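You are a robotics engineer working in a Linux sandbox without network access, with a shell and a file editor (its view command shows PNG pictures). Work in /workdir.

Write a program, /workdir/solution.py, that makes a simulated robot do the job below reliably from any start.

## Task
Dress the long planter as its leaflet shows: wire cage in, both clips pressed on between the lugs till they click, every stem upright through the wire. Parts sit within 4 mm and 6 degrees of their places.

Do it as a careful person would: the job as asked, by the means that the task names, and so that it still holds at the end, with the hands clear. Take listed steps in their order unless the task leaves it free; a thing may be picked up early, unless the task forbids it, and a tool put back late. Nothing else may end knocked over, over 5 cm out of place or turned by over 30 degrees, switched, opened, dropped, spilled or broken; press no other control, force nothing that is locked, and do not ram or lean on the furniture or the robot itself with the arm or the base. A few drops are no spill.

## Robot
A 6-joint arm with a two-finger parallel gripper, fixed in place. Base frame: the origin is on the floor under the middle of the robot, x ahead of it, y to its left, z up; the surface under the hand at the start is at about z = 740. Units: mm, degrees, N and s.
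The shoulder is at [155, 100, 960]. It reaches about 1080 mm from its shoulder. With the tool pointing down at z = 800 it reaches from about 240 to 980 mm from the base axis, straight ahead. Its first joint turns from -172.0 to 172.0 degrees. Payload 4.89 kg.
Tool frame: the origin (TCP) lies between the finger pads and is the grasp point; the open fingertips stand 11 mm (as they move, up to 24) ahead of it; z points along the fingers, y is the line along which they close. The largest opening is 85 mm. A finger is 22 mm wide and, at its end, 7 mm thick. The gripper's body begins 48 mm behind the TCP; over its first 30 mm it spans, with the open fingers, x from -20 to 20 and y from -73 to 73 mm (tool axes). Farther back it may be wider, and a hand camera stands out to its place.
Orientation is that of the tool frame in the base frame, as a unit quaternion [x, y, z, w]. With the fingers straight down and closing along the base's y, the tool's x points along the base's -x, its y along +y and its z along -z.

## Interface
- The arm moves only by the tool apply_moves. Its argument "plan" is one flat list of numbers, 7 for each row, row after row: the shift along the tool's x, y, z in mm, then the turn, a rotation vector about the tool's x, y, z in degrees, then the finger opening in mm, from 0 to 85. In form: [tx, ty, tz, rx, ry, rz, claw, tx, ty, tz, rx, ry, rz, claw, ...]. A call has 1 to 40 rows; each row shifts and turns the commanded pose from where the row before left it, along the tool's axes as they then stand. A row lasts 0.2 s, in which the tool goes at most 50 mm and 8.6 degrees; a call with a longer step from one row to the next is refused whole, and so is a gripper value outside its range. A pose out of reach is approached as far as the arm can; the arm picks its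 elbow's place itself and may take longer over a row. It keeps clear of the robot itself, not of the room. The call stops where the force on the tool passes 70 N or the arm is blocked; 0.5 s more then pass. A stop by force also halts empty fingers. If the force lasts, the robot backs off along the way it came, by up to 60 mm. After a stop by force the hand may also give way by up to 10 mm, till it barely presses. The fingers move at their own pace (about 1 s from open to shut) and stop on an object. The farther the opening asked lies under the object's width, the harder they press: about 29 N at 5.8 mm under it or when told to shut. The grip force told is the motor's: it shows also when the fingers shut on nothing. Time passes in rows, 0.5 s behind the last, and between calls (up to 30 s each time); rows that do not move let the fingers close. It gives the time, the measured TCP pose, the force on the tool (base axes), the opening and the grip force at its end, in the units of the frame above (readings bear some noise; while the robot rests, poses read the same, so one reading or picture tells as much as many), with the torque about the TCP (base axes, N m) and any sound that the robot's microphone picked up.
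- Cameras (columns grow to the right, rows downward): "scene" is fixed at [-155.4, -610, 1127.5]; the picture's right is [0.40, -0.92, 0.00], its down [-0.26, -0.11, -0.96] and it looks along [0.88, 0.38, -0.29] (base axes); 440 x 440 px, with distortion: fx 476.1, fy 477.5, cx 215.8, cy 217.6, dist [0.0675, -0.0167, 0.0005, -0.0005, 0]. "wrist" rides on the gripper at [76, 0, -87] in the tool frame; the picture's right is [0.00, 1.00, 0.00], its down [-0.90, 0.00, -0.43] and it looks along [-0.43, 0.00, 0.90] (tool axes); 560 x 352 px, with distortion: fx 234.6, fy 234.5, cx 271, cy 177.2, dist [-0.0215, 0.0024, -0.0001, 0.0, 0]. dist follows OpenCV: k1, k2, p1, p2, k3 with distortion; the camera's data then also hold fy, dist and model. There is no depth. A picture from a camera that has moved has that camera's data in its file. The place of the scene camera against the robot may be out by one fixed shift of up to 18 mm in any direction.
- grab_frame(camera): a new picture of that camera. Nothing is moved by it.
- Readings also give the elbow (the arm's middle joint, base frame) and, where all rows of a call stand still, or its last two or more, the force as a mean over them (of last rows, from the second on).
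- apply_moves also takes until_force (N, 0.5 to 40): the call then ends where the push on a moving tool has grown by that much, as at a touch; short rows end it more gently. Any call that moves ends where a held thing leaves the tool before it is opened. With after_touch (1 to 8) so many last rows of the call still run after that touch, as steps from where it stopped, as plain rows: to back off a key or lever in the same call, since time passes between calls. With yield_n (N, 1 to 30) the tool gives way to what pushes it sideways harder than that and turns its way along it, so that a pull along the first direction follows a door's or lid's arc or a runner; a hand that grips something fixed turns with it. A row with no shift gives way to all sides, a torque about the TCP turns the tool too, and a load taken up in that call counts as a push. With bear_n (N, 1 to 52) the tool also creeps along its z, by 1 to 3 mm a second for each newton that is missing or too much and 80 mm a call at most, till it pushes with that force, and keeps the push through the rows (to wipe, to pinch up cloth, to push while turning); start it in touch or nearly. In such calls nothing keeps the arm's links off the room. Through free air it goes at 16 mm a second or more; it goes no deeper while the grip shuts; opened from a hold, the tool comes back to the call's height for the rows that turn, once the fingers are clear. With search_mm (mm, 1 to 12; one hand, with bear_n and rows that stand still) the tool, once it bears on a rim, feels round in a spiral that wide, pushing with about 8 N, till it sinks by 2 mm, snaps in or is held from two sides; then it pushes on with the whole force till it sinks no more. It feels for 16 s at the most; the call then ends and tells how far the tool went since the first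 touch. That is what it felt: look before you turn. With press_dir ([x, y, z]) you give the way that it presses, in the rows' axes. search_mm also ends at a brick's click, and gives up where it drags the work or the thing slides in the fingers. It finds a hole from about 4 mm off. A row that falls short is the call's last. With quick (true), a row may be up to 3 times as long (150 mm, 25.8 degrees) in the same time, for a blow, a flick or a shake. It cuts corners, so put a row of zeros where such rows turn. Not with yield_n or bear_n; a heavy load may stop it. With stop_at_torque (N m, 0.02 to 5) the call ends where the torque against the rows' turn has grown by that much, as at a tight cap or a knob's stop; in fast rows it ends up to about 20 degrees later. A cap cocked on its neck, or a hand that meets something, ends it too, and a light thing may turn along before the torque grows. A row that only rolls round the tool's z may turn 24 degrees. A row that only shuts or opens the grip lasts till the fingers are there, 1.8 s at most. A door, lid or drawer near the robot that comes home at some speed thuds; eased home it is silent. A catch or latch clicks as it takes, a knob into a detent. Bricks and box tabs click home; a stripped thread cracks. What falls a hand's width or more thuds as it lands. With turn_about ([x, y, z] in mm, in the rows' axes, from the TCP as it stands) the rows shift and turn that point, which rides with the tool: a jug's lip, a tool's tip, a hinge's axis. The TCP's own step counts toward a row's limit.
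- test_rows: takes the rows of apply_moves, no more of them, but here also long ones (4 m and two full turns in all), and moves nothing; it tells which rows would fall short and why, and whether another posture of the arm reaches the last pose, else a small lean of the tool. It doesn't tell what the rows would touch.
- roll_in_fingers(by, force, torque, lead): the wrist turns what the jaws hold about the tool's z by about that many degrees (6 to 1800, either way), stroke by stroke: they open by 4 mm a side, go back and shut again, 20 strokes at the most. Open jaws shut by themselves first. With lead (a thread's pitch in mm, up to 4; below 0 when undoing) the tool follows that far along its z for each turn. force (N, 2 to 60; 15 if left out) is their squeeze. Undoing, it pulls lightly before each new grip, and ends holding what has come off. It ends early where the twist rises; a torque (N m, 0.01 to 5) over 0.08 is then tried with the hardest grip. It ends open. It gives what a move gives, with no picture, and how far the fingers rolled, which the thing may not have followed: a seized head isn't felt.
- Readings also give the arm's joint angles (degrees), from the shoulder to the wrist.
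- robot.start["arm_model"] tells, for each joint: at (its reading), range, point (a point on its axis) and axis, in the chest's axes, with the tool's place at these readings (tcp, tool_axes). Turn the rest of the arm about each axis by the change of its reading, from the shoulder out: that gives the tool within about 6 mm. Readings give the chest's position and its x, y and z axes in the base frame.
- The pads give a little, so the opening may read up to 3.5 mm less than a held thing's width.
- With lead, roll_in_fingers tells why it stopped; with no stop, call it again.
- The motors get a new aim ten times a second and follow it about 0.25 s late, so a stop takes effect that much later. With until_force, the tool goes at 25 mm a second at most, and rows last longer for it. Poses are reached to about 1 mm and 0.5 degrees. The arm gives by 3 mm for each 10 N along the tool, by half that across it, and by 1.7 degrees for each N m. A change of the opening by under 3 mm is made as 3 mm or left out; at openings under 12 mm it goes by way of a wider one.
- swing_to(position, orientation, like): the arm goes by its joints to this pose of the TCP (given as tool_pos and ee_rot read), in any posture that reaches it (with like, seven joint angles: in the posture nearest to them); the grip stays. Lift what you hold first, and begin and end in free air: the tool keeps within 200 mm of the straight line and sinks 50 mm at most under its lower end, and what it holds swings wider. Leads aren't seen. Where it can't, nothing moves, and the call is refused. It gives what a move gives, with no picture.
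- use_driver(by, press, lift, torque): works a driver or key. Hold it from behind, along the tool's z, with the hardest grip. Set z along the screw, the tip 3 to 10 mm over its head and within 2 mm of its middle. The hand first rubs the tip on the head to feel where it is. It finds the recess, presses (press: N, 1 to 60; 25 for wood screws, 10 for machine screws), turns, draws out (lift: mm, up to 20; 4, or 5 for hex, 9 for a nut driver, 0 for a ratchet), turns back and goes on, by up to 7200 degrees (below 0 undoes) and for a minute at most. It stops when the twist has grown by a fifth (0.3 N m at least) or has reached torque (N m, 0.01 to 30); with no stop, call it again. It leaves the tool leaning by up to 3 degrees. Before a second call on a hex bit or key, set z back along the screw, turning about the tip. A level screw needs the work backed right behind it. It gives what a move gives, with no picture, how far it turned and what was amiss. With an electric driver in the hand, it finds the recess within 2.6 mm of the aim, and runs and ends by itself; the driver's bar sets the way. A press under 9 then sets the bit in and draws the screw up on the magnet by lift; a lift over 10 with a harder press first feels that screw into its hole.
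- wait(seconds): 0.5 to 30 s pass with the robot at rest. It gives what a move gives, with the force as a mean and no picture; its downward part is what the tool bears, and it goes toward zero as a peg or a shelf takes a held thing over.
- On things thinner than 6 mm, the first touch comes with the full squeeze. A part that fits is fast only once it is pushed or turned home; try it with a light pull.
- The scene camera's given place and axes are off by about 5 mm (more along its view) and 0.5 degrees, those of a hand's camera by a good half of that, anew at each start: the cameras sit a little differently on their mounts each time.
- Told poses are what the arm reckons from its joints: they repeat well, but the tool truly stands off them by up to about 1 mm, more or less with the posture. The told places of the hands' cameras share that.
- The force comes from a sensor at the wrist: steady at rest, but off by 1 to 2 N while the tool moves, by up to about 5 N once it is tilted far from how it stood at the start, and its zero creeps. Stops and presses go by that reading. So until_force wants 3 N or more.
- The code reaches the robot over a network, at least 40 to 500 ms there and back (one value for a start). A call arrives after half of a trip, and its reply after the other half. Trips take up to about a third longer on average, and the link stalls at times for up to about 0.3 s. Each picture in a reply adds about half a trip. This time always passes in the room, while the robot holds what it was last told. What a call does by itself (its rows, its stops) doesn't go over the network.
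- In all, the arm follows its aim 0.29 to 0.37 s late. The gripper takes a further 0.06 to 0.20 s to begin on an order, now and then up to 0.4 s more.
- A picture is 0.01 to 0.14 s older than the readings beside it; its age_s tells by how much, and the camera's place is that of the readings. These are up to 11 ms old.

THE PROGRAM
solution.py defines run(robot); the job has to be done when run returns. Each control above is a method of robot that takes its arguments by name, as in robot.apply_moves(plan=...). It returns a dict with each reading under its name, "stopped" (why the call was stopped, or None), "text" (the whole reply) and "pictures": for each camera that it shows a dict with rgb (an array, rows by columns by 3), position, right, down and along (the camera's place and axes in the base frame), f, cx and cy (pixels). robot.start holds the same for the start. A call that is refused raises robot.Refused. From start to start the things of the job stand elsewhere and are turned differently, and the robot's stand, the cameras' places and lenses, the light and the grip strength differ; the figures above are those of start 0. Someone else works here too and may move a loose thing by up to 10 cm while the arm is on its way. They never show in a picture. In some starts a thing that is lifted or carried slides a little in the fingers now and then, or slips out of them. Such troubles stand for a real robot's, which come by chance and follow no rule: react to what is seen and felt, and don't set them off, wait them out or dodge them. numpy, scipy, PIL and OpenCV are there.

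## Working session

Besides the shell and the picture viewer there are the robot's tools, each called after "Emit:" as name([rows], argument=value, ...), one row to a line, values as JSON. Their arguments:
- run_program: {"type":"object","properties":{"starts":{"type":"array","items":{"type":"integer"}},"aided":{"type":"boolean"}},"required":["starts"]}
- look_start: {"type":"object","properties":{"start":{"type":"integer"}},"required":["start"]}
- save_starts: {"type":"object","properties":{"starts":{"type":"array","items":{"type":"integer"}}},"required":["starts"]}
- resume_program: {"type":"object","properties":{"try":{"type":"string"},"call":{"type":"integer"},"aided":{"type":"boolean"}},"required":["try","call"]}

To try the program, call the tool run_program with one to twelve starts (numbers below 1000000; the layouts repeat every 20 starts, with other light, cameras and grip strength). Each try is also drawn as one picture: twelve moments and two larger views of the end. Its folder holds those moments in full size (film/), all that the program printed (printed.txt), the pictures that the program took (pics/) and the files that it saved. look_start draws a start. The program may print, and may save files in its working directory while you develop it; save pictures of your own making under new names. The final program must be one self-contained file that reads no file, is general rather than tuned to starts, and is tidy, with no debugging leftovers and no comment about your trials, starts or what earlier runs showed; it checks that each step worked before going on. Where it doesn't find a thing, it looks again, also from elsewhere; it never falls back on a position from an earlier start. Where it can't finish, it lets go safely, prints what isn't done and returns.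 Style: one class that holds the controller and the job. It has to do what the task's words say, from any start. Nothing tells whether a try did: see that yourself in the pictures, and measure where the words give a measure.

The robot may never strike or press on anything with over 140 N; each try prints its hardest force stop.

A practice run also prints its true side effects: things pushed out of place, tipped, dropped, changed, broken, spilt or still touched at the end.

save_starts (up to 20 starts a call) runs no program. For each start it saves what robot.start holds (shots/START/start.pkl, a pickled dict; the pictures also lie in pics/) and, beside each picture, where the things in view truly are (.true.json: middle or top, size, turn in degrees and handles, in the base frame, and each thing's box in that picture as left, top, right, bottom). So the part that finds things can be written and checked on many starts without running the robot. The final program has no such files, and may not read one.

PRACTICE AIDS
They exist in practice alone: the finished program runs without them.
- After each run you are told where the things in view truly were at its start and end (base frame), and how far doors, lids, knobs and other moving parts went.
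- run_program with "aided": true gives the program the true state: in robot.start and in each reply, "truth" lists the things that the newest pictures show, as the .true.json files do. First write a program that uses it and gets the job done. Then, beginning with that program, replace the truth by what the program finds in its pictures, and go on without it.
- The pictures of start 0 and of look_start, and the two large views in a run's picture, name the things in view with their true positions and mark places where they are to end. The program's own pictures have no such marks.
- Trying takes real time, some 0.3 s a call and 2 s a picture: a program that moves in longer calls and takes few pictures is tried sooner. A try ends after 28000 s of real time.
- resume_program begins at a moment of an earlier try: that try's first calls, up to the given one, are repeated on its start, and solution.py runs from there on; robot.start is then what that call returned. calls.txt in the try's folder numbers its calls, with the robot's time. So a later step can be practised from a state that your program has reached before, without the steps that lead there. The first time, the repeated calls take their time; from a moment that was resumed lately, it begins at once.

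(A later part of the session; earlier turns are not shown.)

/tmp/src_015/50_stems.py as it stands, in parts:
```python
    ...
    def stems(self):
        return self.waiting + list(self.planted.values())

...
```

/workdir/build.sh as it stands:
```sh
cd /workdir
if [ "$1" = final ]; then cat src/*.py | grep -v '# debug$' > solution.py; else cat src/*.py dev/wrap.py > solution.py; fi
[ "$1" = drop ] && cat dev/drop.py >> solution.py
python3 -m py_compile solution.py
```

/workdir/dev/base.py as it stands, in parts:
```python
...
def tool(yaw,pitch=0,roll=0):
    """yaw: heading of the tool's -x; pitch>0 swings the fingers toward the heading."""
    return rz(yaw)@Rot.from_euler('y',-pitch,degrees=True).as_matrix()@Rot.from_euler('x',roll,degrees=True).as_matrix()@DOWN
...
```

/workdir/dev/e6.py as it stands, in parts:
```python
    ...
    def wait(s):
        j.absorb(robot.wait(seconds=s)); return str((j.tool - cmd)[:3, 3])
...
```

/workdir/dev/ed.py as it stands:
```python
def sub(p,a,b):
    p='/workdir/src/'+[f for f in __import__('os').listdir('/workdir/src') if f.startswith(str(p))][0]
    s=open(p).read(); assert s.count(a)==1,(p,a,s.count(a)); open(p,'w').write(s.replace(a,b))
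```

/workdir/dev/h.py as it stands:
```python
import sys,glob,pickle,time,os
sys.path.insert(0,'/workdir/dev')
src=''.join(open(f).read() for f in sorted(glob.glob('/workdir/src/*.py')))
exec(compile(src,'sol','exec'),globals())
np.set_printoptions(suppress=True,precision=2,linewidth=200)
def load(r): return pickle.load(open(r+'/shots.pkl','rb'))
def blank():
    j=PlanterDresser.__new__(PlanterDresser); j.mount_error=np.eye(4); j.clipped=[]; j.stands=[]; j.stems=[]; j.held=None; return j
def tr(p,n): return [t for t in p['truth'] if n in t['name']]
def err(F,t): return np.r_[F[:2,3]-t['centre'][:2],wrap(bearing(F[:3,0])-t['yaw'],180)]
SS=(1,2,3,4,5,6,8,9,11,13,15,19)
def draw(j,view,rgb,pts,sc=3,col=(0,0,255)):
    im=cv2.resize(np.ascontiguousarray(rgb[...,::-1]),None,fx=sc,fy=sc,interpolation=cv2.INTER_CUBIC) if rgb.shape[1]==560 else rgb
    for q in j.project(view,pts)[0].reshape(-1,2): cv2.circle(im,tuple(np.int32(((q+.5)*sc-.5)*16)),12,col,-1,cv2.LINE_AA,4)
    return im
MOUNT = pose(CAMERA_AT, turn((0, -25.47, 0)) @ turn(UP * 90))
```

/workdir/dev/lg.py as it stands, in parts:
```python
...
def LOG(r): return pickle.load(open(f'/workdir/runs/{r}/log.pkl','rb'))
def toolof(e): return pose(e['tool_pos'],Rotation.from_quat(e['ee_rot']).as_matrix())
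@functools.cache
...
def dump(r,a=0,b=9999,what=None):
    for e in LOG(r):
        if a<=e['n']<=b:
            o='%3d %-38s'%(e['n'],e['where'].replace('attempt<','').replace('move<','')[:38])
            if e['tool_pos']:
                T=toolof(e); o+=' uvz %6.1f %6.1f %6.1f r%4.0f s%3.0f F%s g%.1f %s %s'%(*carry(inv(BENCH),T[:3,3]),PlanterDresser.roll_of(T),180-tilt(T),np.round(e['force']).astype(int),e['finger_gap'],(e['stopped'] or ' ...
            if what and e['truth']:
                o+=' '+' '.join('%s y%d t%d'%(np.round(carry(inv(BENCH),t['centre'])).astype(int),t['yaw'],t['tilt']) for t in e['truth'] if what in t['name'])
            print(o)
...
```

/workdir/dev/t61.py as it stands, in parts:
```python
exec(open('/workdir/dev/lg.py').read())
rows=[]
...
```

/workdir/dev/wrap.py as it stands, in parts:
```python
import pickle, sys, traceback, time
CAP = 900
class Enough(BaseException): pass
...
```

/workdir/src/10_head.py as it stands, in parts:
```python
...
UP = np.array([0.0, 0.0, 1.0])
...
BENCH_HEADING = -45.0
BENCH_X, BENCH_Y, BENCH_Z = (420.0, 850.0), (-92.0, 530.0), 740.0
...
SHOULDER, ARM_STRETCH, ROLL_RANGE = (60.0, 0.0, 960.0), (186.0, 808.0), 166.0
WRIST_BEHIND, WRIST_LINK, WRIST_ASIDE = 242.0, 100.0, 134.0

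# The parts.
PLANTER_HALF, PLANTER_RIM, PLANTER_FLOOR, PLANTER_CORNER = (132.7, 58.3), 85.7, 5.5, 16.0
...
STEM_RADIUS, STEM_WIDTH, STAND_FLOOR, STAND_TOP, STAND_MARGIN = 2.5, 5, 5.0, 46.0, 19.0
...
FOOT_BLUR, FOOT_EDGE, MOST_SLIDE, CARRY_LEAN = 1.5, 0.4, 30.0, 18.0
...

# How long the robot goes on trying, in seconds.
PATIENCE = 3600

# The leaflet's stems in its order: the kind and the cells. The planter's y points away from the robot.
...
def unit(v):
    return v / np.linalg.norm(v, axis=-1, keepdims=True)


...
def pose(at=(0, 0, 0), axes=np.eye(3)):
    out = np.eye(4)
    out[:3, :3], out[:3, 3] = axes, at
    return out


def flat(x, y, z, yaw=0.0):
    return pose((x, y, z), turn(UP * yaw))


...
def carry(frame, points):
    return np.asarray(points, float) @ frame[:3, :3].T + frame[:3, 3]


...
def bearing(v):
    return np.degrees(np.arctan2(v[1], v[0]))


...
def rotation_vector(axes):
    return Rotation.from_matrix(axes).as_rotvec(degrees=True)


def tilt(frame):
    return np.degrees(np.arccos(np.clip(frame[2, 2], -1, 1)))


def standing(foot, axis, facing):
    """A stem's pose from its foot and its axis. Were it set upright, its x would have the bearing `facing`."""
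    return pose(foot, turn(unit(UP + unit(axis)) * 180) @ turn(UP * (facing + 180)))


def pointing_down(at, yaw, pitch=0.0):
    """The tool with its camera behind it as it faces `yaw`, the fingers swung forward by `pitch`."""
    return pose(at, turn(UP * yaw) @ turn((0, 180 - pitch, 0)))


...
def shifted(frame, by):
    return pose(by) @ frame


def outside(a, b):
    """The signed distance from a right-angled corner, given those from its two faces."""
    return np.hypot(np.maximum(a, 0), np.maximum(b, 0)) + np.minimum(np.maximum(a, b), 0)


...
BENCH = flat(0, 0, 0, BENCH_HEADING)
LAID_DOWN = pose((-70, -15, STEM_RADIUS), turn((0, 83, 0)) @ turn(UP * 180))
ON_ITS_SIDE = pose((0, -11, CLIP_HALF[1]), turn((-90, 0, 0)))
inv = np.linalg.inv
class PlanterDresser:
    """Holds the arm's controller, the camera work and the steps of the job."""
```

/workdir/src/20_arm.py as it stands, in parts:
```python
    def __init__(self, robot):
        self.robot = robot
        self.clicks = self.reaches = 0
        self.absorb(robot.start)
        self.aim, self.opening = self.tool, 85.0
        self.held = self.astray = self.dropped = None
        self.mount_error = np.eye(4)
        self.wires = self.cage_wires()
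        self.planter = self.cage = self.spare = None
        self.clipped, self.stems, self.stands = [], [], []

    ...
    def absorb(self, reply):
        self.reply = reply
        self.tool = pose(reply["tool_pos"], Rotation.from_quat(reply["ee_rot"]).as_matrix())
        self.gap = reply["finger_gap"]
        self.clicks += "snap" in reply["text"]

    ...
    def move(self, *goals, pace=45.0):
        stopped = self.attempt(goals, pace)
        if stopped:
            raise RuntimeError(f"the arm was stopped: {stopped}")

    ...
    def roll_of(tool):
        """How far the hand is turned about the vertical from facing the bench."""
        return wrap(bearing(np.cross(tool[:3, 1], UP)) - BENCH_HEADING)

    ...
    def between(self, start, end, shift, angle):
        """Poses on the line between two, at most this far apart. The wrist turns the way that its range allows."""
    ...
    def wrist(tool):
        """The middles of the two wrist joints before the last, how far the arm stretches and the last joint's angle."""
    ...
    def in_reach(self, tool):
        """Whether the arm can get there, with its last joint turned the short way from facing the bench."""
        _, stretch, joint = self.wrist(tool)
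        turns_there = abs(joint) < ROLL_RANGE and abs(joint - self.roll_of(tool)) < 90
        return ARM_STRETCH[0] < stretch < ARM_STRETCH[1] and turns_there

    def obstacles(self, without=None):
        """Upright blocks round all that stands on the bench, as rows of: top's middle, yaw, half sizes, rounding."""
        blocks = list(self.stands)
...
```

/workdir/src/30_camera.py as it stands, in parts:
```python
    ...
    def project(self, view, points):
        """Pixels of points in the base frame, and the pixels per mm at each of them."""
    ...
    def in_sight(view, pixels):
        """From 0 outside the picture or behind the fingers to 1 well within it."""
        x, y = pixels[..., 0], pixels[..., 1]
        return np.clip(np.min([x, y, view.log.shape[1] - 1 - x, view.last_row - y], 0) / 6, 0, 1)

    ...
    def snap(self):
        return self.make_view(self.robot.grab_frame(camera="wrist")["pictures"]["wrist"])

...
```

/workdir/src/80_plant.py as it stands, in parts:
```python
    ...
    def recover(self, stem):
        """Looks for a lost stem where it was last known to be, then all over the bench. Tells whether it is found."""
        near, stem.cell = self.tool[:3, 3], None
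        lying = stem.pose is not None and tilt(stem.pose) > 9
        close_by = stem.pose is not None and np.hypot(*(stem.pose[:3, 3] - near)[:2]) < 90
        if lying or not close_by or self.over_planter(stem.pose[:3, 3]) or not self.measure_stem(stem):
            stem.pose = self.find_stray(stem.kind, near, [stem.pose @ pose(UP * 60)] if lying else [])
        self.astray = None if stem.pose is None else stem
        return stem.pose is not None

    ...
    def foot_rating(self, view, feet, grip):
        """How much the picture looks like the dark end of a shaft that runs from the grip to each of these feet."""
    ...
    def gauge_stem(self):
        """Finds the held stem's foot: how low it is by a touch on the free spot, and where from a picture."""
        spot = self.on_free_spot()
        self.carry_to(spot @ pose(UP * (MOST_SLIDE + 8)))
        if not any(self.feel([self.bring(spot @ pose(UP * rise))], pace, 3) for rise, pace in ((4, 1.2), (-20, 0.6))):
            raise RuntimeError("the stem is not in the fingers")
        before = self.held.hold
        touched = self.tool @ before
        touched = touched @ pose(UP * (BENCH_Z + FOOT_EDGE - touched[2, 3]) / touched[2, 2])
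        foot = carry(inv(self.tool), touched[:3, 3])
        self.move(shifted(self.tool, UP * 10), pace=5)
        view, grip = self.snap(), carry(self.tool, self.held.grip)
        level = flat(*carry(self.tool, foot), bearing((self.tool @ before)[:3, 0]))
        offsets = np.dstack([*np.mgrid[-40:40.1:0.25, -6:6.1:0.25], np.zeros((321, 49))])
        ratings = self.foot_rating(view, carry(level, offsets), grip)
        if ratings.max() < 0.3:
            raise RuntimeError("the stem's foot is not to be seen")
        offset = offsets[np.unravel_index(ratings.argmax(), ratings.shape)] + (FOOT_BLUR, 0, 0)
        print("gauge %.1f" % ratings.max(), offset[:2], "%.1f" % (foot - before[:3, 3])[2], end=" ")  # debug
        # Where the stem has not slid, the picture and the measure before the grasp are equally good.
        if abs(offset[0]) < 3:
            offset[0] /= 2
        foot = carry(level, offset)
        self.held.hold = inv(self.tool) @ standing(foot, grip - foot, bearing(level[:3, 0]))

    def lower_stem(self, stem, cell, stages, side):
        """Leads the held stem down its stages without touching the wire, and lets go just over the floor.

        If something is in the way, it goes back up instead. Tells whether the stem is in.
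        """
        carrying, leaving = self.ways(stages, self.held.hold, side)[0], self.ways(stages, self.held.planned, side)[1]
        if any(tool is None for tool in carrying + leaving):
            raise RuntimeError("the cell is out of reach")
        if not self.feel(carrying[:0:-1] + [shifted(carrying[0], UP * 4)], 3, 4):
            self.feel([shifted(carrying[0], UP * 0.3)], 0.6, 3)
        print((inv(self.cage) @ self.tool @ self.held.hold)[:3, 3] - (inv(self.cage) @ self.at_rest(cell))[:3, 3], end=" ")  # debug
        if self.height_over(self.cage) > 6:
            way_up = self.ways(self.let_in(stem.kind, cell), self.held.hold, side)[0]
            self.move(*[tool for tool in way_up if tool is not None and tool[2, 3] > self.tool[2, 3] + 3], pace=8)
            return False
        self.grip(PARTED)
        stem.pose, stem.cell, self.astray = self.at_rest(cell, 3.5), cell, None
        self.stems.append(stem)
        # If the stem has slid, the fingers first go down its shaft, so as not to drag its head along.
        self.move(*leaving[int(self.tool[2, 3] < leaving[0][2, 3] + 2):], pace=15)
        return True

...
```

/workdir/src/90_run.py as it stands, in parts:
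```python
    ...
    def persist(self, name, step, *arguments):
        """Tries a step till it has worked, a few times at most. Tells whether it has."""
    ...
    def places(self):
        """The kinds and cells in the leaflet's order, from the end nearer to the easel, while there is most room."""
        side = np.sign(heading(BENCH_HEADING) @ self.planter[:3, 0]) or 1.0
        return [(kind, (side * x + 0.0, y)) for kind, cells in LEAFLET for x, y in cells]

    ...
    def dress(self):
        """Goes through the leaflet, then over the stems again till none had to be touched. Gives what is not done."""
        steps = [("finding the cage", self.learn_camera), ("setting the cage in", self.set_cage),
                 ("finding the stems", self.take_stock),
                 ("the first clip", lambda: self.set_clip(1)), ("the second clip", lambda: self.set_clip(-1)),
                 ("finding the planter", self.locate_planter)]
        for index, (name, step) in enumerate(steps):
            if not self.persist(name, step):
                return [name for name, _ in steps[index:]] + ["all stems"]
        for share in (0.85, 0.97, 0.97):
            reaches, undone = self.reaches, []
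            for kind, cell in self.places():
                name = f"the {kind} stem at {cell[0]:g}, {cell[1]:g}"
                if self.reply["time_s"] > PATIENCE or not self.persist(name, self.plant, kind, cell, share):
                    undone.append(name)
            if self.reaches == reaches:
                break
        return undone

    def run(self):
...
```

Emit:
run_program(starts=[11], aided=true)

```text
start 11: the program ran to its end; ended at 0 s after 1 calls; force stops 0; side effects: none; picture: runs/035_start11/film.png
truly, at the start (base frame, mm): long planter middle [620.0, -330.0, 783.0], turned -135.0 degrees; wire cage middle [516.0, -191.0, 790.0], turned -135.0 degrees; tall pink dahlia middle [749.0, -122.0, 845.0], turned -132.0 degrees; tall orange ranunculus middle [796.0, -165.0, 833.0], turned -132.0 degrees; tall orange ranunculus middle [424.0, -477.0, 833.0], turned -130.0 degrees; tall green sprig middle [847.0, -211.0, 845.0], turned -132.0 degrees; tall green sprig middle [476.0, -521.0, 845.0], turned -130.0 degrees; short white ranunculus middle [821.0, -267.0, 819.0], turned -132.0 degrees; short white ranunculus middle [530.0, -486.0, 819.0], turned -130.0 degrees; short white ranunculus middle [778.0, -229.0, 819.0], turned -132.0 degrees; short white ranunculus middle [485.0, -449.0, 819.0], turned -130.0 degrees; short red rose middle [735.0, -189.0, 813.0], turned -132.0 degrees; short red rose middle [441.0, -411.0, 813.0], turned -130.0 degrees; short red rose middle [692.0, -151.0, 813.0], turned -132.0 degrees; short red rose middle [396.0, -374.0, 813.0], turned -130.0 degrees; rim clip middle [647.0, -33.0, 756.0], turned -70.0 degrees
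truly, at the end (base frame, mm): long planter middle [620.0, -330.0, 783.0], turned -135.0 degrees; wire cage middle [516.0, -191.0, 790.0], turned -135.0 degrees; tall pink dahlia middle [749.0, -122.0, 845.0], turned -132.0 degrees; tall orange ranunculus middle [796.0, -165.0, 833.0], turned -132.0 degrees; tall orange ranunculus middle [424.0, -477.0, 833.0], turned -130.0 degrees; tall green sprig middle [847.0, -211.0, 845.0], turned -132.0 degrees; tall green sprig middle [476.0, -521.0, 845.0], turned -130.0 degrees; short white ranunculus middle [821.0, -267.0, 819.0], turned -132.0 degrees; short white ranunculus middle [530.0, -486.0, 819.0], turned -130.0 degrees; short white ranunculus middle [778.0, -229.0, 819.0], turned -132.0 degrees; short white ranunculus middle [485.0, -449.0, 819.0], turned -130.0 degrees; short red rose middle [735.0, -189.0, 813.0], turned -132.0 degrees; short red rose middle [441.0, -411.0, 813.0], turned -130.0 degrees; short red rose middle [692.0, -151.0, 813.0], turned -132.0 degrees; short red rose middle [396.0, -374.0, 813.0], turned -130.0 degrees; rim clip middle [647.0, -33.0, 756.0], turned -70.0 degrees
e from here; it does with the tool turned by [2.0, 11.0, -10.0] degrees about the base axes)", 'truth': [{'name': 'long planter', 'centre': [620.0, -330.0, 783.0], 'size': [270.0, 130.0, 87.0], 'yaw': -135.0, 'tilt': 0, 'foot_top_z': [740.0, 827.0]}, {'name': 'wire cage', 'centre': [516.0, -191.0, 790.0], 'size': [246.0, 101.0, 100.0], 'yaw': -135.0, 'tilt': 0, 'foot_top_z': [740.0, 840.0]}, {'name': 'tall pink dahlia', 'centre': [749.0, -122.0, 845.0], 'size': [49.0, 47.0, 199.0], 'yaw': -132.0, 'tilt': 3, 'foot_top_z': [744.0, 946.0]}, {'name': 'tall orange ranunculus', 'centre': [796.0, -165.0, 833.0], 'size': [37.0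, 39.0, 175.0], 'yaw': -132.0, 'tilt': 3, 'foot_top_z': [745.0, 922.0]}, {'name': 'tall orange ranunculus', 'centre': [424.0, -477.0, 833.0], 'size': [37.0, 39.0, 175.0], 'yaw': -130.0, 'tilt': 3, 'foot_top_z': [745.0, 922.0]}, {'name': 'tall green sprig', 'centre': [847.0, -211.0, 845.0], 'size': [33.0, 32.0, 199.0], 'yaw': -132.0, 'tilt': 3, 'foot_top_z': [745.0, 946.0]}, {'name': 'tall green sprig', 'centre': [476.0, -521.0, 845.0], 'size': [33.0, 32.0, 199.0], 'yaw': -130.0, 'tilt': 3, 'foot_top_z': [745.0, 946.0]}, {'name': 'short white ranunculus', 'centre': [821.0, -267.0, 819.0], 'size': [35.0, 36.0, 145.0], 'yaw': -132.0, 'tilt': 3, 'foot_top_z': [745.0, 893.0]}, {'name': 'short white ranunculus', 'centre': [530.0, -486.0, 819.0], 'size': [35.0, 36.0, 145.0], 'yaw': -130.0, 'tilt': 3, 'foot_top_z': [745.0, 893.0]}, {'name': 'short white ranunculus', 'centre': [778.0, -229.0, 819.0], 'size': [35.0, 36.0, 145.0], 'yaw': -132.0, 'tilt': 3, 'foot_top_z': [745.0, 893.0]}, {'name': 'short white ranunculus', 'centre': [485.0, -449.0, 819.0], 'size': [35.0, 36.0, 145.0], 'yaw': -130.0, 'tilt': 3, 'foot_top_z': [745.0, 893.0]}, {'name': 'short red rose', 'centre': [735.0, -189.0, 813.0], 'size': [36.0, 36.0, 135.0], 'yaw': -132.0, 'tilt': 3, 'foot_top_z': [745.0, 882.0]}, {'name': 'short red rose', 'centre': [441.0, -411.0, 813.0], 'size': [36.0, 36.0, 135.0], 'yaw': -130.0, 'tilt': 3, 'foot_top_z': [745.0, 882.0]}, {'name': 'short red rose', 'centre': [692.0, -151.0, 813.0], 'size': [36.0, 36.0, 135.0], 'yaw': -132.0, 'tilt': 3, 'foot_top_z': [745.0, 882.0]}, {'name': 'short red rose', 'centre': [396.0, -374.0, 813.0], 'size': [36.0, 36.0, 135.0], 'yaw': -130.0, 'tilt': 3, 'foot_top_z': [745.0, 882.0]}, {'name': 'rim clip', 'centre': [647.0, -33.0, 756.0], 'size': [14.0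, 131.0, 33.0], 'yaw': -70.0, 'tilt': 0, 'foot_top_z': [740.0, 773.0]}]}
```

```bash
cd /workdir && cut -c1-900 runs/035_start11/printed.txt | head -3
```

```text
{'stopped': None, 'text': "would fall short: row 6, 7, 8 (row 6: the arm would meet the robot's body; short by 10.0 mm and 0.0 degrees; no clear posture reaches the last pose from here; it does with the tool turned by [2.0, 11.0, -10.0] degrees about the base axes)", 'would fall short': "row 6, 7, 8 (row 6: the arm would meet the robot's body; short by 10.0 mm and 0.0 degrees; no clear posture reaches the last pose from here; it does with the tool turned by [2.0, 11.0, -10.0] degrees about the base axes)", 'truth': [{'name': 'long planter', 'centre': [620.0, -330.0, 783.0], 'size': [270.0, 130.0, 87.0], 'yaw': -135.0, 'tilt': 0, 'foot_top_z': [740.0, 827.0]}, {'name': 'wire cage', 'centre': [516.0, -191.0, 790.0], 'size': [246.0, 101.0, 100.0], 'yaw': -135.0, 'tilt': 0, 'foot_top_z': [740.0, 840.0]}, {'name': 'tall pink dahlia', 'centre': [749.0, -122.0, 845.0], 'size': [49.0, 47.0, 199.
```

```bash
cd /workdir && cat src/10_head.py src/20_arm.py src/30_camera.py src/40_parts.py > solution.py; cat >> solution.py <<'EOF'

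def run(robot):
    import pickle
    j = PlanterDresser(robot)
    rng = np.random.default_rng(1)
    out = []
    while len(out) < 450:
        T = pointing_down(carry(BENCH, (rng.uniform(450, 720), rng.uniform(-70, 500), 1000)), BENCH_HEADING + rng.uniform(-75, 85), rng.uniform(20, 90))
        w, s, q = j.wrist(shifted(T, -UP * 150))
        if not j.in_reach(T) or np.hypot(*w[0, :2]) > 430: continue
        goals = j.between(j.tool, shifted(T, UP * 60), 200, 30)[1:]
        n = len(goals)
        goals += [shifted(T, -UP * dz) for dz in range(0, 240, 20)]
        path = [j.tool] + goals
        steps = [inv(a) @ b for a, b in zip(path, path[1:])]
        rows = [[*s[:3, 3], *rotation_vector(s[:3, :3]), 15] for s in steps]
        out.append((goals, n, robot.test_rows(plan=np.ravel(rows).tolist())['text']))
    pickle.dump((out, robot.start['arm_model']), open('probe.pkl', 'wb'))
EOF
```

```text
(no output)
```

Emit:
run_program(starts=[11], aided=true)

```text
start 11: the program ran to its end; ended at 82 s after 450 calls; force stops 0; side effects: none; picture: runs/036_start11/film.png
truly, at the start (base frame, mm): long planter middle [620.0, -330.0, 783.0], turned -135.0 degrees; wire cage middle [516.0, -191.0, 790.0], turned -135.0 degrees; tall pink dahlia middle [749.0, -122.0, 845.0], turned -132.0 degrees; tall orange ranunculus middle [796.0, -165.0, 833.0], turned -132.0 degrees; tall orange ranunculus middle [424.0, -477.0, 833.0], turned -130.0 degrees; tall green sprig middle [847.0, -211.0, 845.0], turned -132.0 degrees; tall green sprig middle [476.0, -521.0, 845.0], turned -130.0 degrees; short white ranunculus middle [821.0, -267.0, 819.0], turned -132.0 degrees; short white ranunculus middle [530.0, -486.0, 819.0], turned -130.0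 degrees; short white ranunculus middle [778.0, -229.0, 819.0], turned -132.0 degrees; short white ranunculus middle [485.0, -449.0, 819.0], turned -130.0 degrees; short red rose middle [735.0, -189.0, 813.0], turned -132.0 degrees; short red rose middle [441.0, -411.0, 813.0], turned -130.0 degrees; short red rose middle [692.0, -151.0, 813.0], turned -132.0 degrees; short red rose middle [396.0, -374.0, 813.0], turned -130.0 degrees; rim clip middle [647.0, -33.0, 756.0], turned -70.0 degrees
truly, at the end (base frame, mm): long planter middle [620.0, -330.0, 783.0], turned -135.0 degrees; wire cage middle [516.0, -191.0, 790.0], turned -135.0 degrees; tall pink dahlia middle [749.0, -122.0, 845.0], turned -132.0 degrees; tall orange ranunculus middle [796.0, -165.0, 833.0], turned -132.0 degrees; tall orange ranunculus middle [424.0, -477.0, 833.0], turned -130.0 degrees; tall green sprig middle [847.0, -211.0, 845.0], turned -132.0 degrees; tall green sprig middle [476.0, -521.0, 845.0], turned -130.0 degrees; short white ranunculus middle [821.0, -267.0, 819.0], turned -132.0 degrees; short white ranunculus middle [530.0, -486.0, 819.0], turned -130.0 degrees; short white ranunculus middle [778.0, -229.0, 819.0], turned -132.0 degrees; short white ranunculus middle [485.0, -449.0, 819.0], turned -130.0 degrees; short red rose middle [735.0, -189.0, 813.0], turned -132.0 degrees; short red rose middle [441.0, -411.0, 813.0], turned -130.0 degrees; short red rose middle [692.0, -151.0, 813.0], turned -132.0 degrees; short red rose middle [396.0, -374.0, 813.0], turned -130.0 degrees; rim clip middle [647.0, -33.0, 756.0], turned -70.0 degrees
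```

```bash
cd /workdir && cat > /tmp/a.py <<'EOF'
exec(open('/workdir/dev/h.py').read())
import re,collections
out,am=pickle.load(open('runs/036_start11/probe.pkl','rb')); j=blank()
C=collections.Counter(); good=[];bad=[]
for goals,n,t in out:
    m=re.search(r'row (\d+): ([^;]*); short by ([\d.]+)',t)
    k=int(m.group(1))-1 if m else len(goals); C[m.group(2) if m else t[:40], k>=n]+=1
    good+=goals[:k]
    if m and 'body' in m.group(2): bad.append((goals[k],float(m.group(3)),k>=n))
print(C)
F=lambda T:(*j.wrist(T)[0][0],*j.wrist(T)[0][1],j.wrist(T)[1],180-tilt(T),j.roll_of(T))
G=np.array([F(T) for T in good]); B=np.array([F(b[0]) for b in bad])
for b,x in sorted(zip(B.tolist(),[x[1:] for x in bad]),key=lambda p:p[0][2])[::max(1,len(B)//28)]: print(np.round(b).astype(int),x)
pickle.dump((G,B),open('/tmp/gb.pkl','wb'))
im=np.full((500,1200,3),255,np.uint8)
for A,c in ((G,(0,160,0)),(B,(0,0,255))):
    for a in A:
        cv2.circle(im,(int(a[0]*1.2),int(-a[1]*1.2+60)),2,c,-1); cv2.circle(im,(int(600+np.hypot(a[0],a[1])*1.2),int((1150-a[2]))),2,c,-1)
cv2.imwrite('v/a.png',im)
EOF
python3 /tmp/a.py
```

```text
Counter({('every row is in reach', True): 365, ("the arm would meet the robot's body", True): 51, ('joint 4 at its end (1 is at the shoulder)', True): 26, ("the arm would meet the robot's body", False): 8})
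[ 328 -269  759  423 -175  759  430   75  -63] (12.0, True)
[  96 -273  817  229 -256  817  310   86   29] (16.0, True)
[ 212 -213  827  321 -135  827  294   79    8] (4.0, True)
[ 192 -204  835  305 -131  835  273   69  -21] (22.0, True)
[ 195 -215  839  309 -144  839  281   72   64] (16.0, True)
[ 141 -256  840  269 -215  840  294   68  -10] (17.0, True)
[ 166 -242  844  289 -188  844  289   75   49] (20.0, True)
[ 204 -147  845  300  -54  845  236   58   22] (4.0, True)
[ 321 -184  847  398  -74  847  339   88  -37] (5.0, True)
[ 121 -255  848  252 -223  848  285   71   57] (10.0, True)
[ 165 -235  850  288 -180  850  280   54   20] (18.0, True)
[ 167 -232  852  289 -176  852  278   52  -11] (15.0, True)
[ 109 -256  852  241 -230  852  282   58    9] (5.0, True)
[  72 -166  853  206 -156  853  198   63   38] (16.0, True)
[  74 -204  855  207 -195  855  230   70    9] (15.0, True)
[ 151 -219  858  275 -167  858  258   68  -19] (13.0, True)
[ 149 -165  860  267 -101  860  213   61   49] (11.0, True)
[ 175 -217  861  293 -154  861  265   64   65] (5.0, True)
[ 165 -218  863  286 -160  863  261   49  -37] (6.0, True)
[ 157 -198  864  278 -139  864  241   66   54] (6.0, True)
[ 161 -231  864  284 -177  864  270   85   49] (5.0, True)
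[ 140 -157  866  259  -95  866  200   49  -40] (4.0, True)
[ 273 -215  901  368 -121  901  308   85  -53] (11.0, True)
[ 252 -193  916  347  -98  916  276   78  -61] (20.0, True)
[  39 -149  965  172 -168  965  151   41   11] (17.0, True)
[  34 -131 1019  165 -157 1019  146   60   33] (8.0, True)
[ 419  -34 1094  431   99 1094  384   69  -36] (13.0, False)
[ 414  -92 1147  448   38 1147  411   64  -54] (10.0, False)
[ 322 -154 1149  390  -39 1149  357   62  -67] (3.0, False)
[ 346  -93 1161  388   34 1161  362   60  -56] (4.0, False)
```

View /workdir/v/a.png

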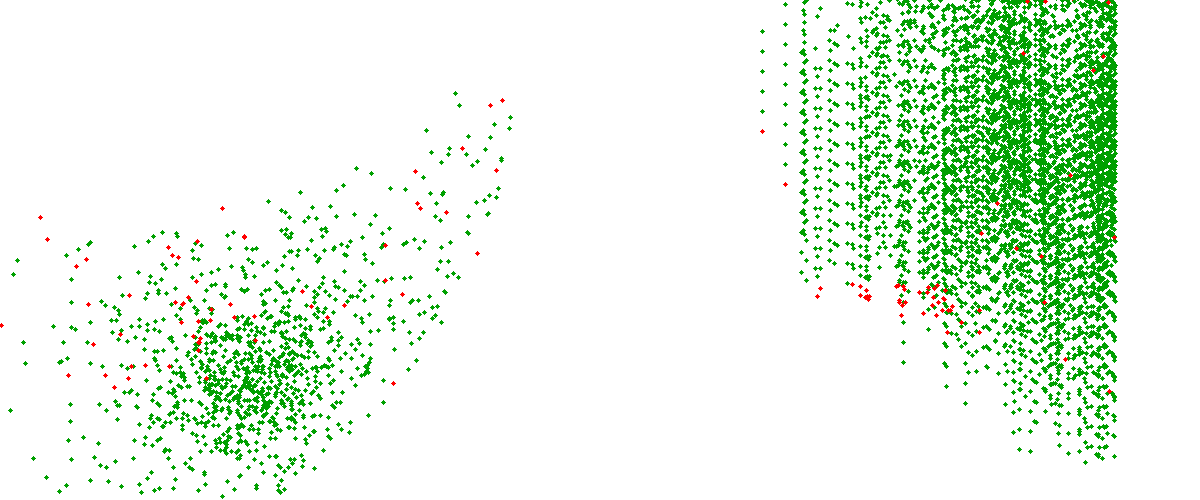

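```bash
cd /workdir && cat > /tmp/a.py <<'EOF'
exec(open('/workdir/dev/h.py').read())
import re,collections
out,am=pickle.load(open('runs/036_start11/probe.pkl','rb')); j=blank()
good=[];bad=[]
for goals,n,t in out:
    m=re.search(r'row (\d+): ([^;]*); short by ([\d.]+)',t)
    k=int(m.group(1))-1 if m else len(goals)
    good+=goals[:k]
    if m: bad.append((goals[k],m.group(2)[:7]))
def F(T):
    w,s,q=j.wrist(T); aside=unit(w[1]-w[0]); link=unit(np.cross(aside,T[:3,2]))
    return (np.hypot(*w[0,:2]),w[0,2],s,np.degrees(np.arccos(aside@T[:3,2])),np.degrees(np.arcsin(link[2])),180-tilt(T),j.roll_of(T),q,T[2,3],j.in_reach(T))
G=np.array([F(T) for T in good])
for T,w in sorted(bad,key=lambda b:b[1]):
    f=F(T)
    if not(f[0]<325 and f[1]<885): print(w,np.round(f).astype(int).tolist(),end=' | ')
print(); print(len(G),((G[:,0]<325)&(G[:,1]<885)).sum())
for a in (20,25,30,35,40): print(a,(G[:,3]<a).sum(),(G[:,3]>180-a).sum())
EOF
python3 /tmp/a.py
```

```text
joint 4 [376, 746, 404, 72, -89, 89, 3, 0, 840, 1] | joint 4 [339, 798, 338, 98, -86, 86, -12, -1, 880, 1] | joint 4 [351, 776, 363, 91, -86, 86, -11, 0, 860, 1] | joint 4 [345, 729, 389, 59, -82, 83, 15, 4, 800, 1] | joint 4 [337, 842, 316, 109, -90, 90, -20, 0, 940, 1] | joint 4 [222, 900, 210, 39, -90, 90, 18, 0, 1000, 1] | joint 4 [382, 787, 367, 99, -88, 88, 22, 0, 880, 1] | joint 4 [375, 734, 403, 78, -87, 87, 7, 1, 820, 1] | joint 4 [384, 725, 401, 119, -83, 84, 9, -3, 800, 1] | joint 4 [344, 750, 369, 76, -83, 83, 8, 2, 820, 1] | joint 4 [400, 700, 432, 73, -85, 85, 36, 1, 780, 1] | joint 4 [409, 683, 466, 84, -89, 89, -8, 0, 780, 1] | joint 4 [357, 807, 343, 123, -88, 88, -25, -1, 900, 1] | joint 4 [329, 789, 344, 32, -86, 88, 39, 3, 880, 1] | the arm [368, 894, 319, 149, -68, 79, -38, -19, 940, 1] | the arm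 [135, 1019, 146, 30, -1, 60, 33, 89, 900, 0] | the arm [372, 1148, 367, 151, -15, 62, -60, -73, 1060, 1] | the arm [318, 916, 276, 149, -67, 78, -61, -20, 960, 1] | the arm [331, 946, 287, 155, -67, 81, -68, -21, 1000, 1] | the arm [429, 913, 377, 154, -84, 87, -45, -6, 1000, 1] | the arm [347, 901, 308, 142, -82, 85, -53, -6, 980, 1] | the arm [357, 1149, 357, 151, -15, 62, -67, -73, 1060, 1] | the arm [393, 1153, 388, 148, -17, 60, -57, -70, 1060, 1] | the arm [370, 847, 339, 137, -88, 88, -37, -2, 940, 1] | the arm [388, 790, 378, 137, -86, 88, -37, -3, 880, 1] | the arm [353, 1097, 335, 151, -36, 67, -69, -50, 1060, 1] | the arm [411, 1079, 371, 173, -6, 83, -51, -84, 1060, 1] | the arm [420, 1094, 384, 154, -33, 69, -36, -55, 1060, 1] | the arm [424, 1147, 411, 153, -11, 64, -54, -77, 1060, 1] | the arm [392, 975, 334, 157, -54, 77, -39, -34, 1000, 1] | the arm [359, 1161, 362, 149, -12, 60, -56, -76, 1060, 1] | the arm [154, 965, 151, 54, -21, 41, 11, 57, 820, 0] | the arm [424, 759, 430, 149, -59, 75, -63, -27, 780, 1] | 
6102 186
20 259 0
25 424 2
30 567 3
35 835 48
40 950 128
```

```bash
cd /workdir && cat > /tmp/e.py <<'EOF'
exec(open('/workdir/dev/ed.py').read())
sub(10,'WRIST_BEHIND, WRIST_LINK, WRIST_ASIDE = 242.0, 100.0, 134.0\n','WRIST_BEHIND, WRIST_LINK, WRIST_ASIDE = 242.0, 100.0, 134.0\nBODY_RADIUS, BODY_TOP = 315.0, 880.0\n')
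sub(20,'''        """Whether the arm can get there, with its last joint turned the short way from facing the bench."""
        _, stretch, joint = self.wrist(tool)
        turns_there = abs(joint) < ROLL_RANGE and abs(joint - self.roll_of(tool)) < 90
        return ARM_STRETCH[0] < stretch < ARM_STRETCH[1] and turns_there
''','''        """Whether the arm can get there, with its last joint turned the short way from facing the bench."""
        (first, second), stretch, joint = self.wrist(tool)
        turns_there = abs(joint) < ROLL_RANGE and abs(joint - self.roll_of(tool)) < 90
        meets_body = np.hypot(*first[:2]) < BODY_RADIUS and first[2] < BODY_TOP
        meets_forearm = unit(first - second) @ tool[:3, 2] > 0.7 and abs(joint) < 100
        return ARM_STRETCH[0] < stretch < ARM_STRETCH[1] and turns_there and not (meets_body or meets_forearm)
''')
p='/workdir/src/80_plant.py'; s=open(p).read()
a=s.index('        before = self.held.hold\n'); b=s.index('    def lower_stem(')
s=s[:a]+'''        touched = self.tool @ self.held.hold
        print("slid %.1f" % ((BENCH_Z + FOOT_EDGE - touched[2, 3]) / touched[2, 2]), end=" ")  # debug
        self.held.hold = self.held.hold @ pose(UP * (BENCH_Z + FOOT_EDGE - touched[2, 3]) / touched[2, 2])
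        self.move(shifted(self.tool, UP * 10), pace=5)
        self.sight_foot(self.snap())

    def sight_foot(self, view):
        """Finds how the held stem has swung in the fingers, unless its foot lies beyond the picture's edge."""
        stem, grip = self.tool @ self.held.hold, carry(self.tool, self.held.grip)
        level = flat(*stem[:3, 3], bearing(stem[:3, 0]))
        if self.in_sight(view, self.project(view, carry(level, (6, 0, 0)))[0]) < 1:
            print("foot unseen", end=" ")  # debug
            return
        offsets = np.dstack([*np.mgrid[-40:40.1:0.25, -6:6.1:0.25], np.zeros((321, 49))])
        ratings = self.foot_rating(view, carry(level, offsets), grip)
        if ratings.max() < 0.3:
            raise RuntimeError("the stem's foot is not to be seen")
        offset = offsets[np.unravel_index(ratings.argmax(), ratings.shape)] + (FOOT_BLUR, 0, 0)
        print("gauge %.1f" % ratings.max(), offset[:2], end=" ")  # debug
        # Where the stem has not slid, the picture and the measure before the grasp are equally good.
        if abs(offset[0]) < 3:
            offset[0] /= 2
        foot = carry(level, offset)
        self.held.hold = inv(self.tool) @ standing(foot, grip - foot, bearing(level[:3, 0]))

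'''+s[b:]
open(p,'w').write(s)
sub(80,'''        near, stem.cell = self.tool[:3, 3], None
''','''        self.searches += 1
        if self.searches > MOST_SEARCHES:
            return False
        near, stem.cell = self.tool[:3, 3], None
''')
sub(20,'self.clicks = self.reaches = 0','self.clicks = self.reaches = self.searches = 0')
sub(10,'''# How long the robot goes on trying, in seconds.
PATIENCE = 3600
''','''# How long the robot goes on trying, in seconds, and how often it searches for lost stems.
PATIENCE, MOST_SEARCHES = 5000, 10
''')
sub(10,'LAID_DOWN = pose((-70, -15, STEM_RADIUS)','LAID_DOWN = pose((-70, 5, STEM_RADIUS)')
sub(90,'''        for share in (0.85, 0.97, 0.97):
            reaches, undone = self.reaches, []
            for kind, cell in self.places():
                name = f"the {kind} stem at {cell[0]:g}, {cell[1]:g}"
                if self.reply["time_s"] > PATIENCE or not self.persist(name, self.plant, kind, cell, share):
                    undone.append(name)
            if self.reaches == reaches:
                break
        return undone
''','''        places = {f"the {kind} stem at {cell[0]:g}, {cell[1]:g}": (kind, cell) for kind, cell in self.places()}
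        done = dict.fromkeys(places, False)
        for share in (0.85, 0.97, 0.97):
            reaches = self.reaches
            for name, place in places.items():
                if self.reply["time_s"] < PATIENCE:
                    done[name] = self.persist(name, self.plant, *place, share)
            if self.reaches == reaches:
                break
        return [name for name in places if not done[name]]
''')
EOF
python3 /tmp/e.py; cat > /tmp/a.py <<'EOF'
exec(open('/workdir/dev/lg.py').read())
import collections
j=blank(); C=collections.Counter(); n=0
for r in glob.glob('runs/026_*')+glob.glob('runs/031_*'):
    for e in LOG(r[5:]):
        if e['tool_pos']:
            T=toolof(e); n+=1
            (a,b),s,q=j.wrist(T)
            if np.hypot(*a[:2])<BODY_RADIUS and a[2]<BODY_TOP: C['body '+e['where'].replace('attempt<','').replace('move<','')[:20]]+=1
            if unit(a-b)@T[:3,2]>0.7 and abs(q)<100: C['fore '+e['where'].replace('attempt<','').replace('move<','')[:20]+' s%d r%d'%(180-tilt(T),j.roll_of(T))]+=1
print(n,C)
EOF
python3 /tmp/a.py; python3 dev/t61.py $(ls runs | grep ^026_) | cut -c1-200 | tail -20
```

```text
5030 Counter({'body feel<take_stem<fetch': 4, 'body grip<take_stem<fetch': 4, 'fore feel<lower_stem<set_ s45 r-55': 3, 'fore feel<lower_stem<set_ s45 r-61': 3, 'fore feel<take_stem<fetch s62 r-78': 2, 'body feel<lower_stem<set_': 2, 'fore feel<take_stem<fetch s52 r-76': 2, 'fore feel<lower_stem<set_ s45 r-67': 2, 'fore ferry<set_stem<plant s53 r-38': 1, 'fore travel<take_stem<fet s62 r-78': 1, 'fore grip<take_stem<fetch s62 r-79': 1, 'fore take_stem<fetch<plan s62 r-79': 1, 'fore ferry<set_stem<plant s52 r-49': 1, 'body grip<lower_stem<set_': 1, 'fore ferry<set_stem<plant s45 r-55': 1, 'fore grip<lower_stem<set_ s45 r-55': 1, 'fore lower_stem<set_stem<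 s45 r-55': 1, 'fore ferry<set_stem<plant s52 r-46': 1, 'fore ferry<set_stem<plant s47 r-66': 1, 'fore feel<lower_stem<set_ s47 r-66': 1, 'fore grip<lower_stem<set_ s48 r-66': 1, 'fore ferry<set_stem<plant s71 r-19': 1, 'fore lower_stem<set_stem< s66 r-19': 1, 'fore ferry<set_stem<plant s53 r-39': 1, 'fore travel<take_stem<fet s52 r-76': 1, 'fore grip<take_stem<fetch s52 r-76': 1, 'fore take_stem<fetch<plan s52 r-76': 1, 'fore ferry<set_stem<plant s45 r-67': 1, 'fore grip<lower_stem<set_ s46 r-67': 1, 'fore ferry<set_stem<plant s52 r-44': 1, 'fore ferry<set_stem<plant s49 r-61': 1, 'fore grip<lower_stem<set_ s45 r-61': 1, 'fore lower_stem<set_stem< s45 r-61': 1, 'fore ferry<set_stem<plant s73 r-19': 1})
026_start58 258 white [708.  37. 835.] r-102 [ 31  15   4 192   0   2 538 161  75   0] z [95, 182, 192, 187, 181, 187, 169, 56, 51, 46, 54, 51, 48, 48, 48, 36]
026_start58 361 red [591. 419. 846.] r1 [ 18  17   2 106   0   2 538 279 -75   0] z [106, 96, 100, 93, 88, 53, 48, 48, 48]
026_start59 270 white [696.  17. 834.] r-115 [ 33  15   5 209   0   9 518 158  75   1] z [94, 197, 204, 200, 208, 202, 196, 95, 54, 49, 45, 53, 50, 48, 48, 48, 36]
026_start59 294 white [639.  14. 834.] r-146 [ 37  17   2 192   1  12 518 158  75   0] z [94, 173, 181, 189, 186, 182, 171, 99, 82, 54, 50, 46, 55, 52, 50, 48, 48, 48, 36]
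026_start59 320 red [588. 403. 847.] r1 [ 18  17   2 107   0   2 518 275 -75   0] z [106, 97, 101, 82, 52, 53, 48, 48, 48]
026_start59 344 red [644. 402. 846.] r1 [ 18  16   2 107   0   2 518 275 -75   0] z [106, 96, 100, 95, 88, 53, 48, 48, 48]
026_start59 375 red [581.  11. 847.] r-76 [ 28  15   2 179   3   2 498 158  75   0] z [107, 155, 177, 173, 166, 99, 93, 52, 47, 54, 50, 48, 48, 48]
026_start60 267 white [733.  20. 835.] r-103 [ 31  16   3 206   0   2 535 153  75   1] z [95, 193, 203, 194, 206, 199, 193, 176, 171, 82, 186, 183, 180, 48, 48, 36]
026_start60 291 white [674.  22. 835.] r-137 [ 36  15   2 197   0  11 535 153  75   1] z [94, 174, 193, 190, 184, 194, 185, 183, 178, 161, 49, 45, 54, 171, 169, 168, 48, 48]
026_start61 215 white [755.  10. 834.] r-106 [ 33  15   5 206   0   4 541 157  75   1] z [94, 195, 204, 200, 205, 202, 196, 179, 174, 61, 45, 90, 86, 48, 48, 48, 36]
026_start61 288 white [698.  15. 835.] r-136 [ 36  16   2 197   0  11 541 157  75   1] z [94, 186, 193, 189, 182, 194, 185, 183, 178, 53, 49, 45, 54, 87, 49, 48, 48, 48]
026_start61 339 red [599. 398. 836.] r1 [ 18  19   2 103   0   2 541 275 -75   0] z [95, 97, 101, 95, 101, 101, 96, 48, 48]
026_start62 311 white [752.  39. 836.] r-98 [ 31  15   4 195   0   2 551 157  75   0] z [95, 185, 192, 184, 182, 176, 86, 56, 51, 47, 54, 51, 48, 48, 48, 36]
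026_start62 353 red [600. 423. 835.] r1 [ 18  18   2 102   0   2 551 274 -75   0] z [95, 97, 101, 94, 88, 53, 48, 48, 48]
026_start63 269 white [727.  21. 835.] r-127 [ 35  16   4 206   0  10 538 160  75   0] z [94, 197, 205, 200, 197, 200, 197, 84, 56, 51, 47, 56, 53, 50, 48, 48, 48, 36]
026_start63 343 red [585. 422. 835.] r0 [ 18  15   2 107   0   2 538 277 -75   0] z [94, 97, 101, 94, 88, 77, 48, 48, 48]
159
mean [ 20.45  16.73   0.6  171.26   0.07   2.67 530.18 222.1   -6.14   0.23]
min [ 13.    14.02   0.    92.04   0.     0.   497.71 153.   -75.3    0.04]
max [ 38.    19.61   5.   214.88   5.    13.   551.26 287.66  75.28   0.93]
```

```bash
cd /workdir && cat > /tmp/a.py <<'EOF'
exec(open('/workdir/dev/lg.py').read())
G,B=pickle.load(open('/tmp/gb.pkl','rb')); B=B[(np.hypot(B[:,0],B[:,1])<320)&(B[:,2]<885)]
j=blank(); W=[]
for r in glob.glob('runs/026_*')+glob.glob('runs/031_*'):
    for e in LOG(r[5:]):
        if e['tool_pos']:
            a=j.wrist(toolof(e))[0][0]
            if np.hypot(*a[:2])<BODY_RADIUS and a[2]<BODY_TOP: W.append((round(np.hypot(*a[:2])),round(a[2])))
print(sorted(set(W)))
for R,Z in ((245,805),(235,805),(250,800),(255,805)):
    f=lambda A:outside(np.hypot(A[:,0],A[:,1])-R,A[:,2]-Z)
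    print(R,Z,'bad',np.sort(f(B))[[0,-5,-3,-2,-1]].round(),'good',np.sort(f(G))[[0,3,10,30,60]].round(),'used',np.sort([outside(r-R,z-Z) for r,z in W])[:3].round())
EOF
python3 /tmp/a.py
```

```text
[(215, 875), (215, 876), (244, 871), (245, 873), (261, 873), (312, 871), (313, 875), (314, 860)]
245 805 bad [30. 66. 69. 73. 79.] good [ 8. 33. 46. 60. 68.] used [66. 68. 70.]
235 805 bad [34. 71. 76. 82. 88.] good [18. 42. 53. 66. 75.] used [67. 69. 70.]
250 800 bad [34. 68. 70. 71. 77.] good [ 3. 32. 46. 58. 70.] used [71. 73. 74.]
255 805 bad [29. 61. 63. 65. 70.] good [-2. 25. 39. 52. 63.] used [66. 68. 68.]
```

```bash
cd /workdir && cat > /tmp/e.py <<'EOF'
exec(open('/workdir/dev/ed.py').read())
sub(10,'BODY_RADIUS, BODY_TOP = 315.0, 880.0\n','BODY_RADIUS, BODY_TOP, BODY_ROOM = 250.0, 800.0, 76.0\n')
sub(20,'np.hypot(*first[:2]) < BODY_RADIUS and first[2] < BODY_TOP','outside(np.hypot(*first[:2]) - BODY_RADIUS, first[2] - BODY_TOP) < BODY_ROOM')
sub(20,'@ tool[:3, 2] > 0.7 and','@ tool[:3, 2] > 0.83 and')
EOF
python3 /tmp/e.py; python3 dev/t61.py $(ls runs | grep ^026_) | cut -c1-200 | tail -12; cp dev/drop.py dev/drop_parts.py; cat > dev/drop.py <<'EOF'

P_STEM = 0.6
MOST_SEARCHES = 99
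class PlanterDresser(PlanterDresser):
    calm = 0
    def attempt(self, goals, pace, **options):
        if not hasattr(self, 'rng'): self.rng = np.random.default_rng(int(self.robot.start['pictures']['wrist']['rgb'].sum()))
        if self.held and sys._getframe(2).f_code.co_name == 'ferry' and sys._getframe(3).f_code.co_name == 'carry_to':
            self.calm -= 1
            if self.calm < 0 and self.rng.random() < P_STEM:
                self.calm = 1
                robot, job = self.robot, self
                class Proxy:
                    def apply_moves(s, plan):
                        rows = np.reshape(plan, (-1, 7)); n = len(rows); k = min(int(job.rng.uniform(2, n * 1.25)), n - 1)
                        rows = rows[:k + 3].copy(); rows[k:, 6] = 13
                        job.absorb(robot.apply_moves(plan=rows.ravel().tolist()))
                        print('\nDROP %s at %d/%d' % (job.astray.kind, k, n), carry(inv(BENCH), (job.tool @ job.held.hold)[:3, 3]).round(), end=' ')
                        return dict(robot.wait(seconds=1.0), stopped='forced drop')
                self.robot = Proxy()
                try: super().attempt(goals, pace, **options)
                finally: self.robot = robot
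                self.opening, self.gap = 0, 0
                return 'forced drop'
        return super().attempt(goals, pace, **options)
EOF
sed -i 's/^CAP = 900/CAP = 520/' dev/wrap.py; sh build.sh drop
```

```text
026_start57 416 red [621.  13. 925.] r-79 [ 29  15   0 185   3   0 518 156  75   0] z [185, 136, 180, 175, 170, 103, 96, 90, 49, 56, 52, 48, 48, 48, 36]
026_start57 475 red [487. 100. 832.] r118 [ 18  20   0  92   5   0 518 156  75   0] z [92, 79, 71, 67, 71, 65, 57, 48, 48]
159
mean [ 20.45  16.73   0.   171.33   0.05   2.7  530.18 222.1   -6.14   0.2 ]
min [ 13.    14.02   0.    92.04   0.     0.   497.71 153.   -75.3    0.05]
max [ 38.    19.61   0.   214.88   5.    13.   551.26 287.66  75.28   0.67]
```

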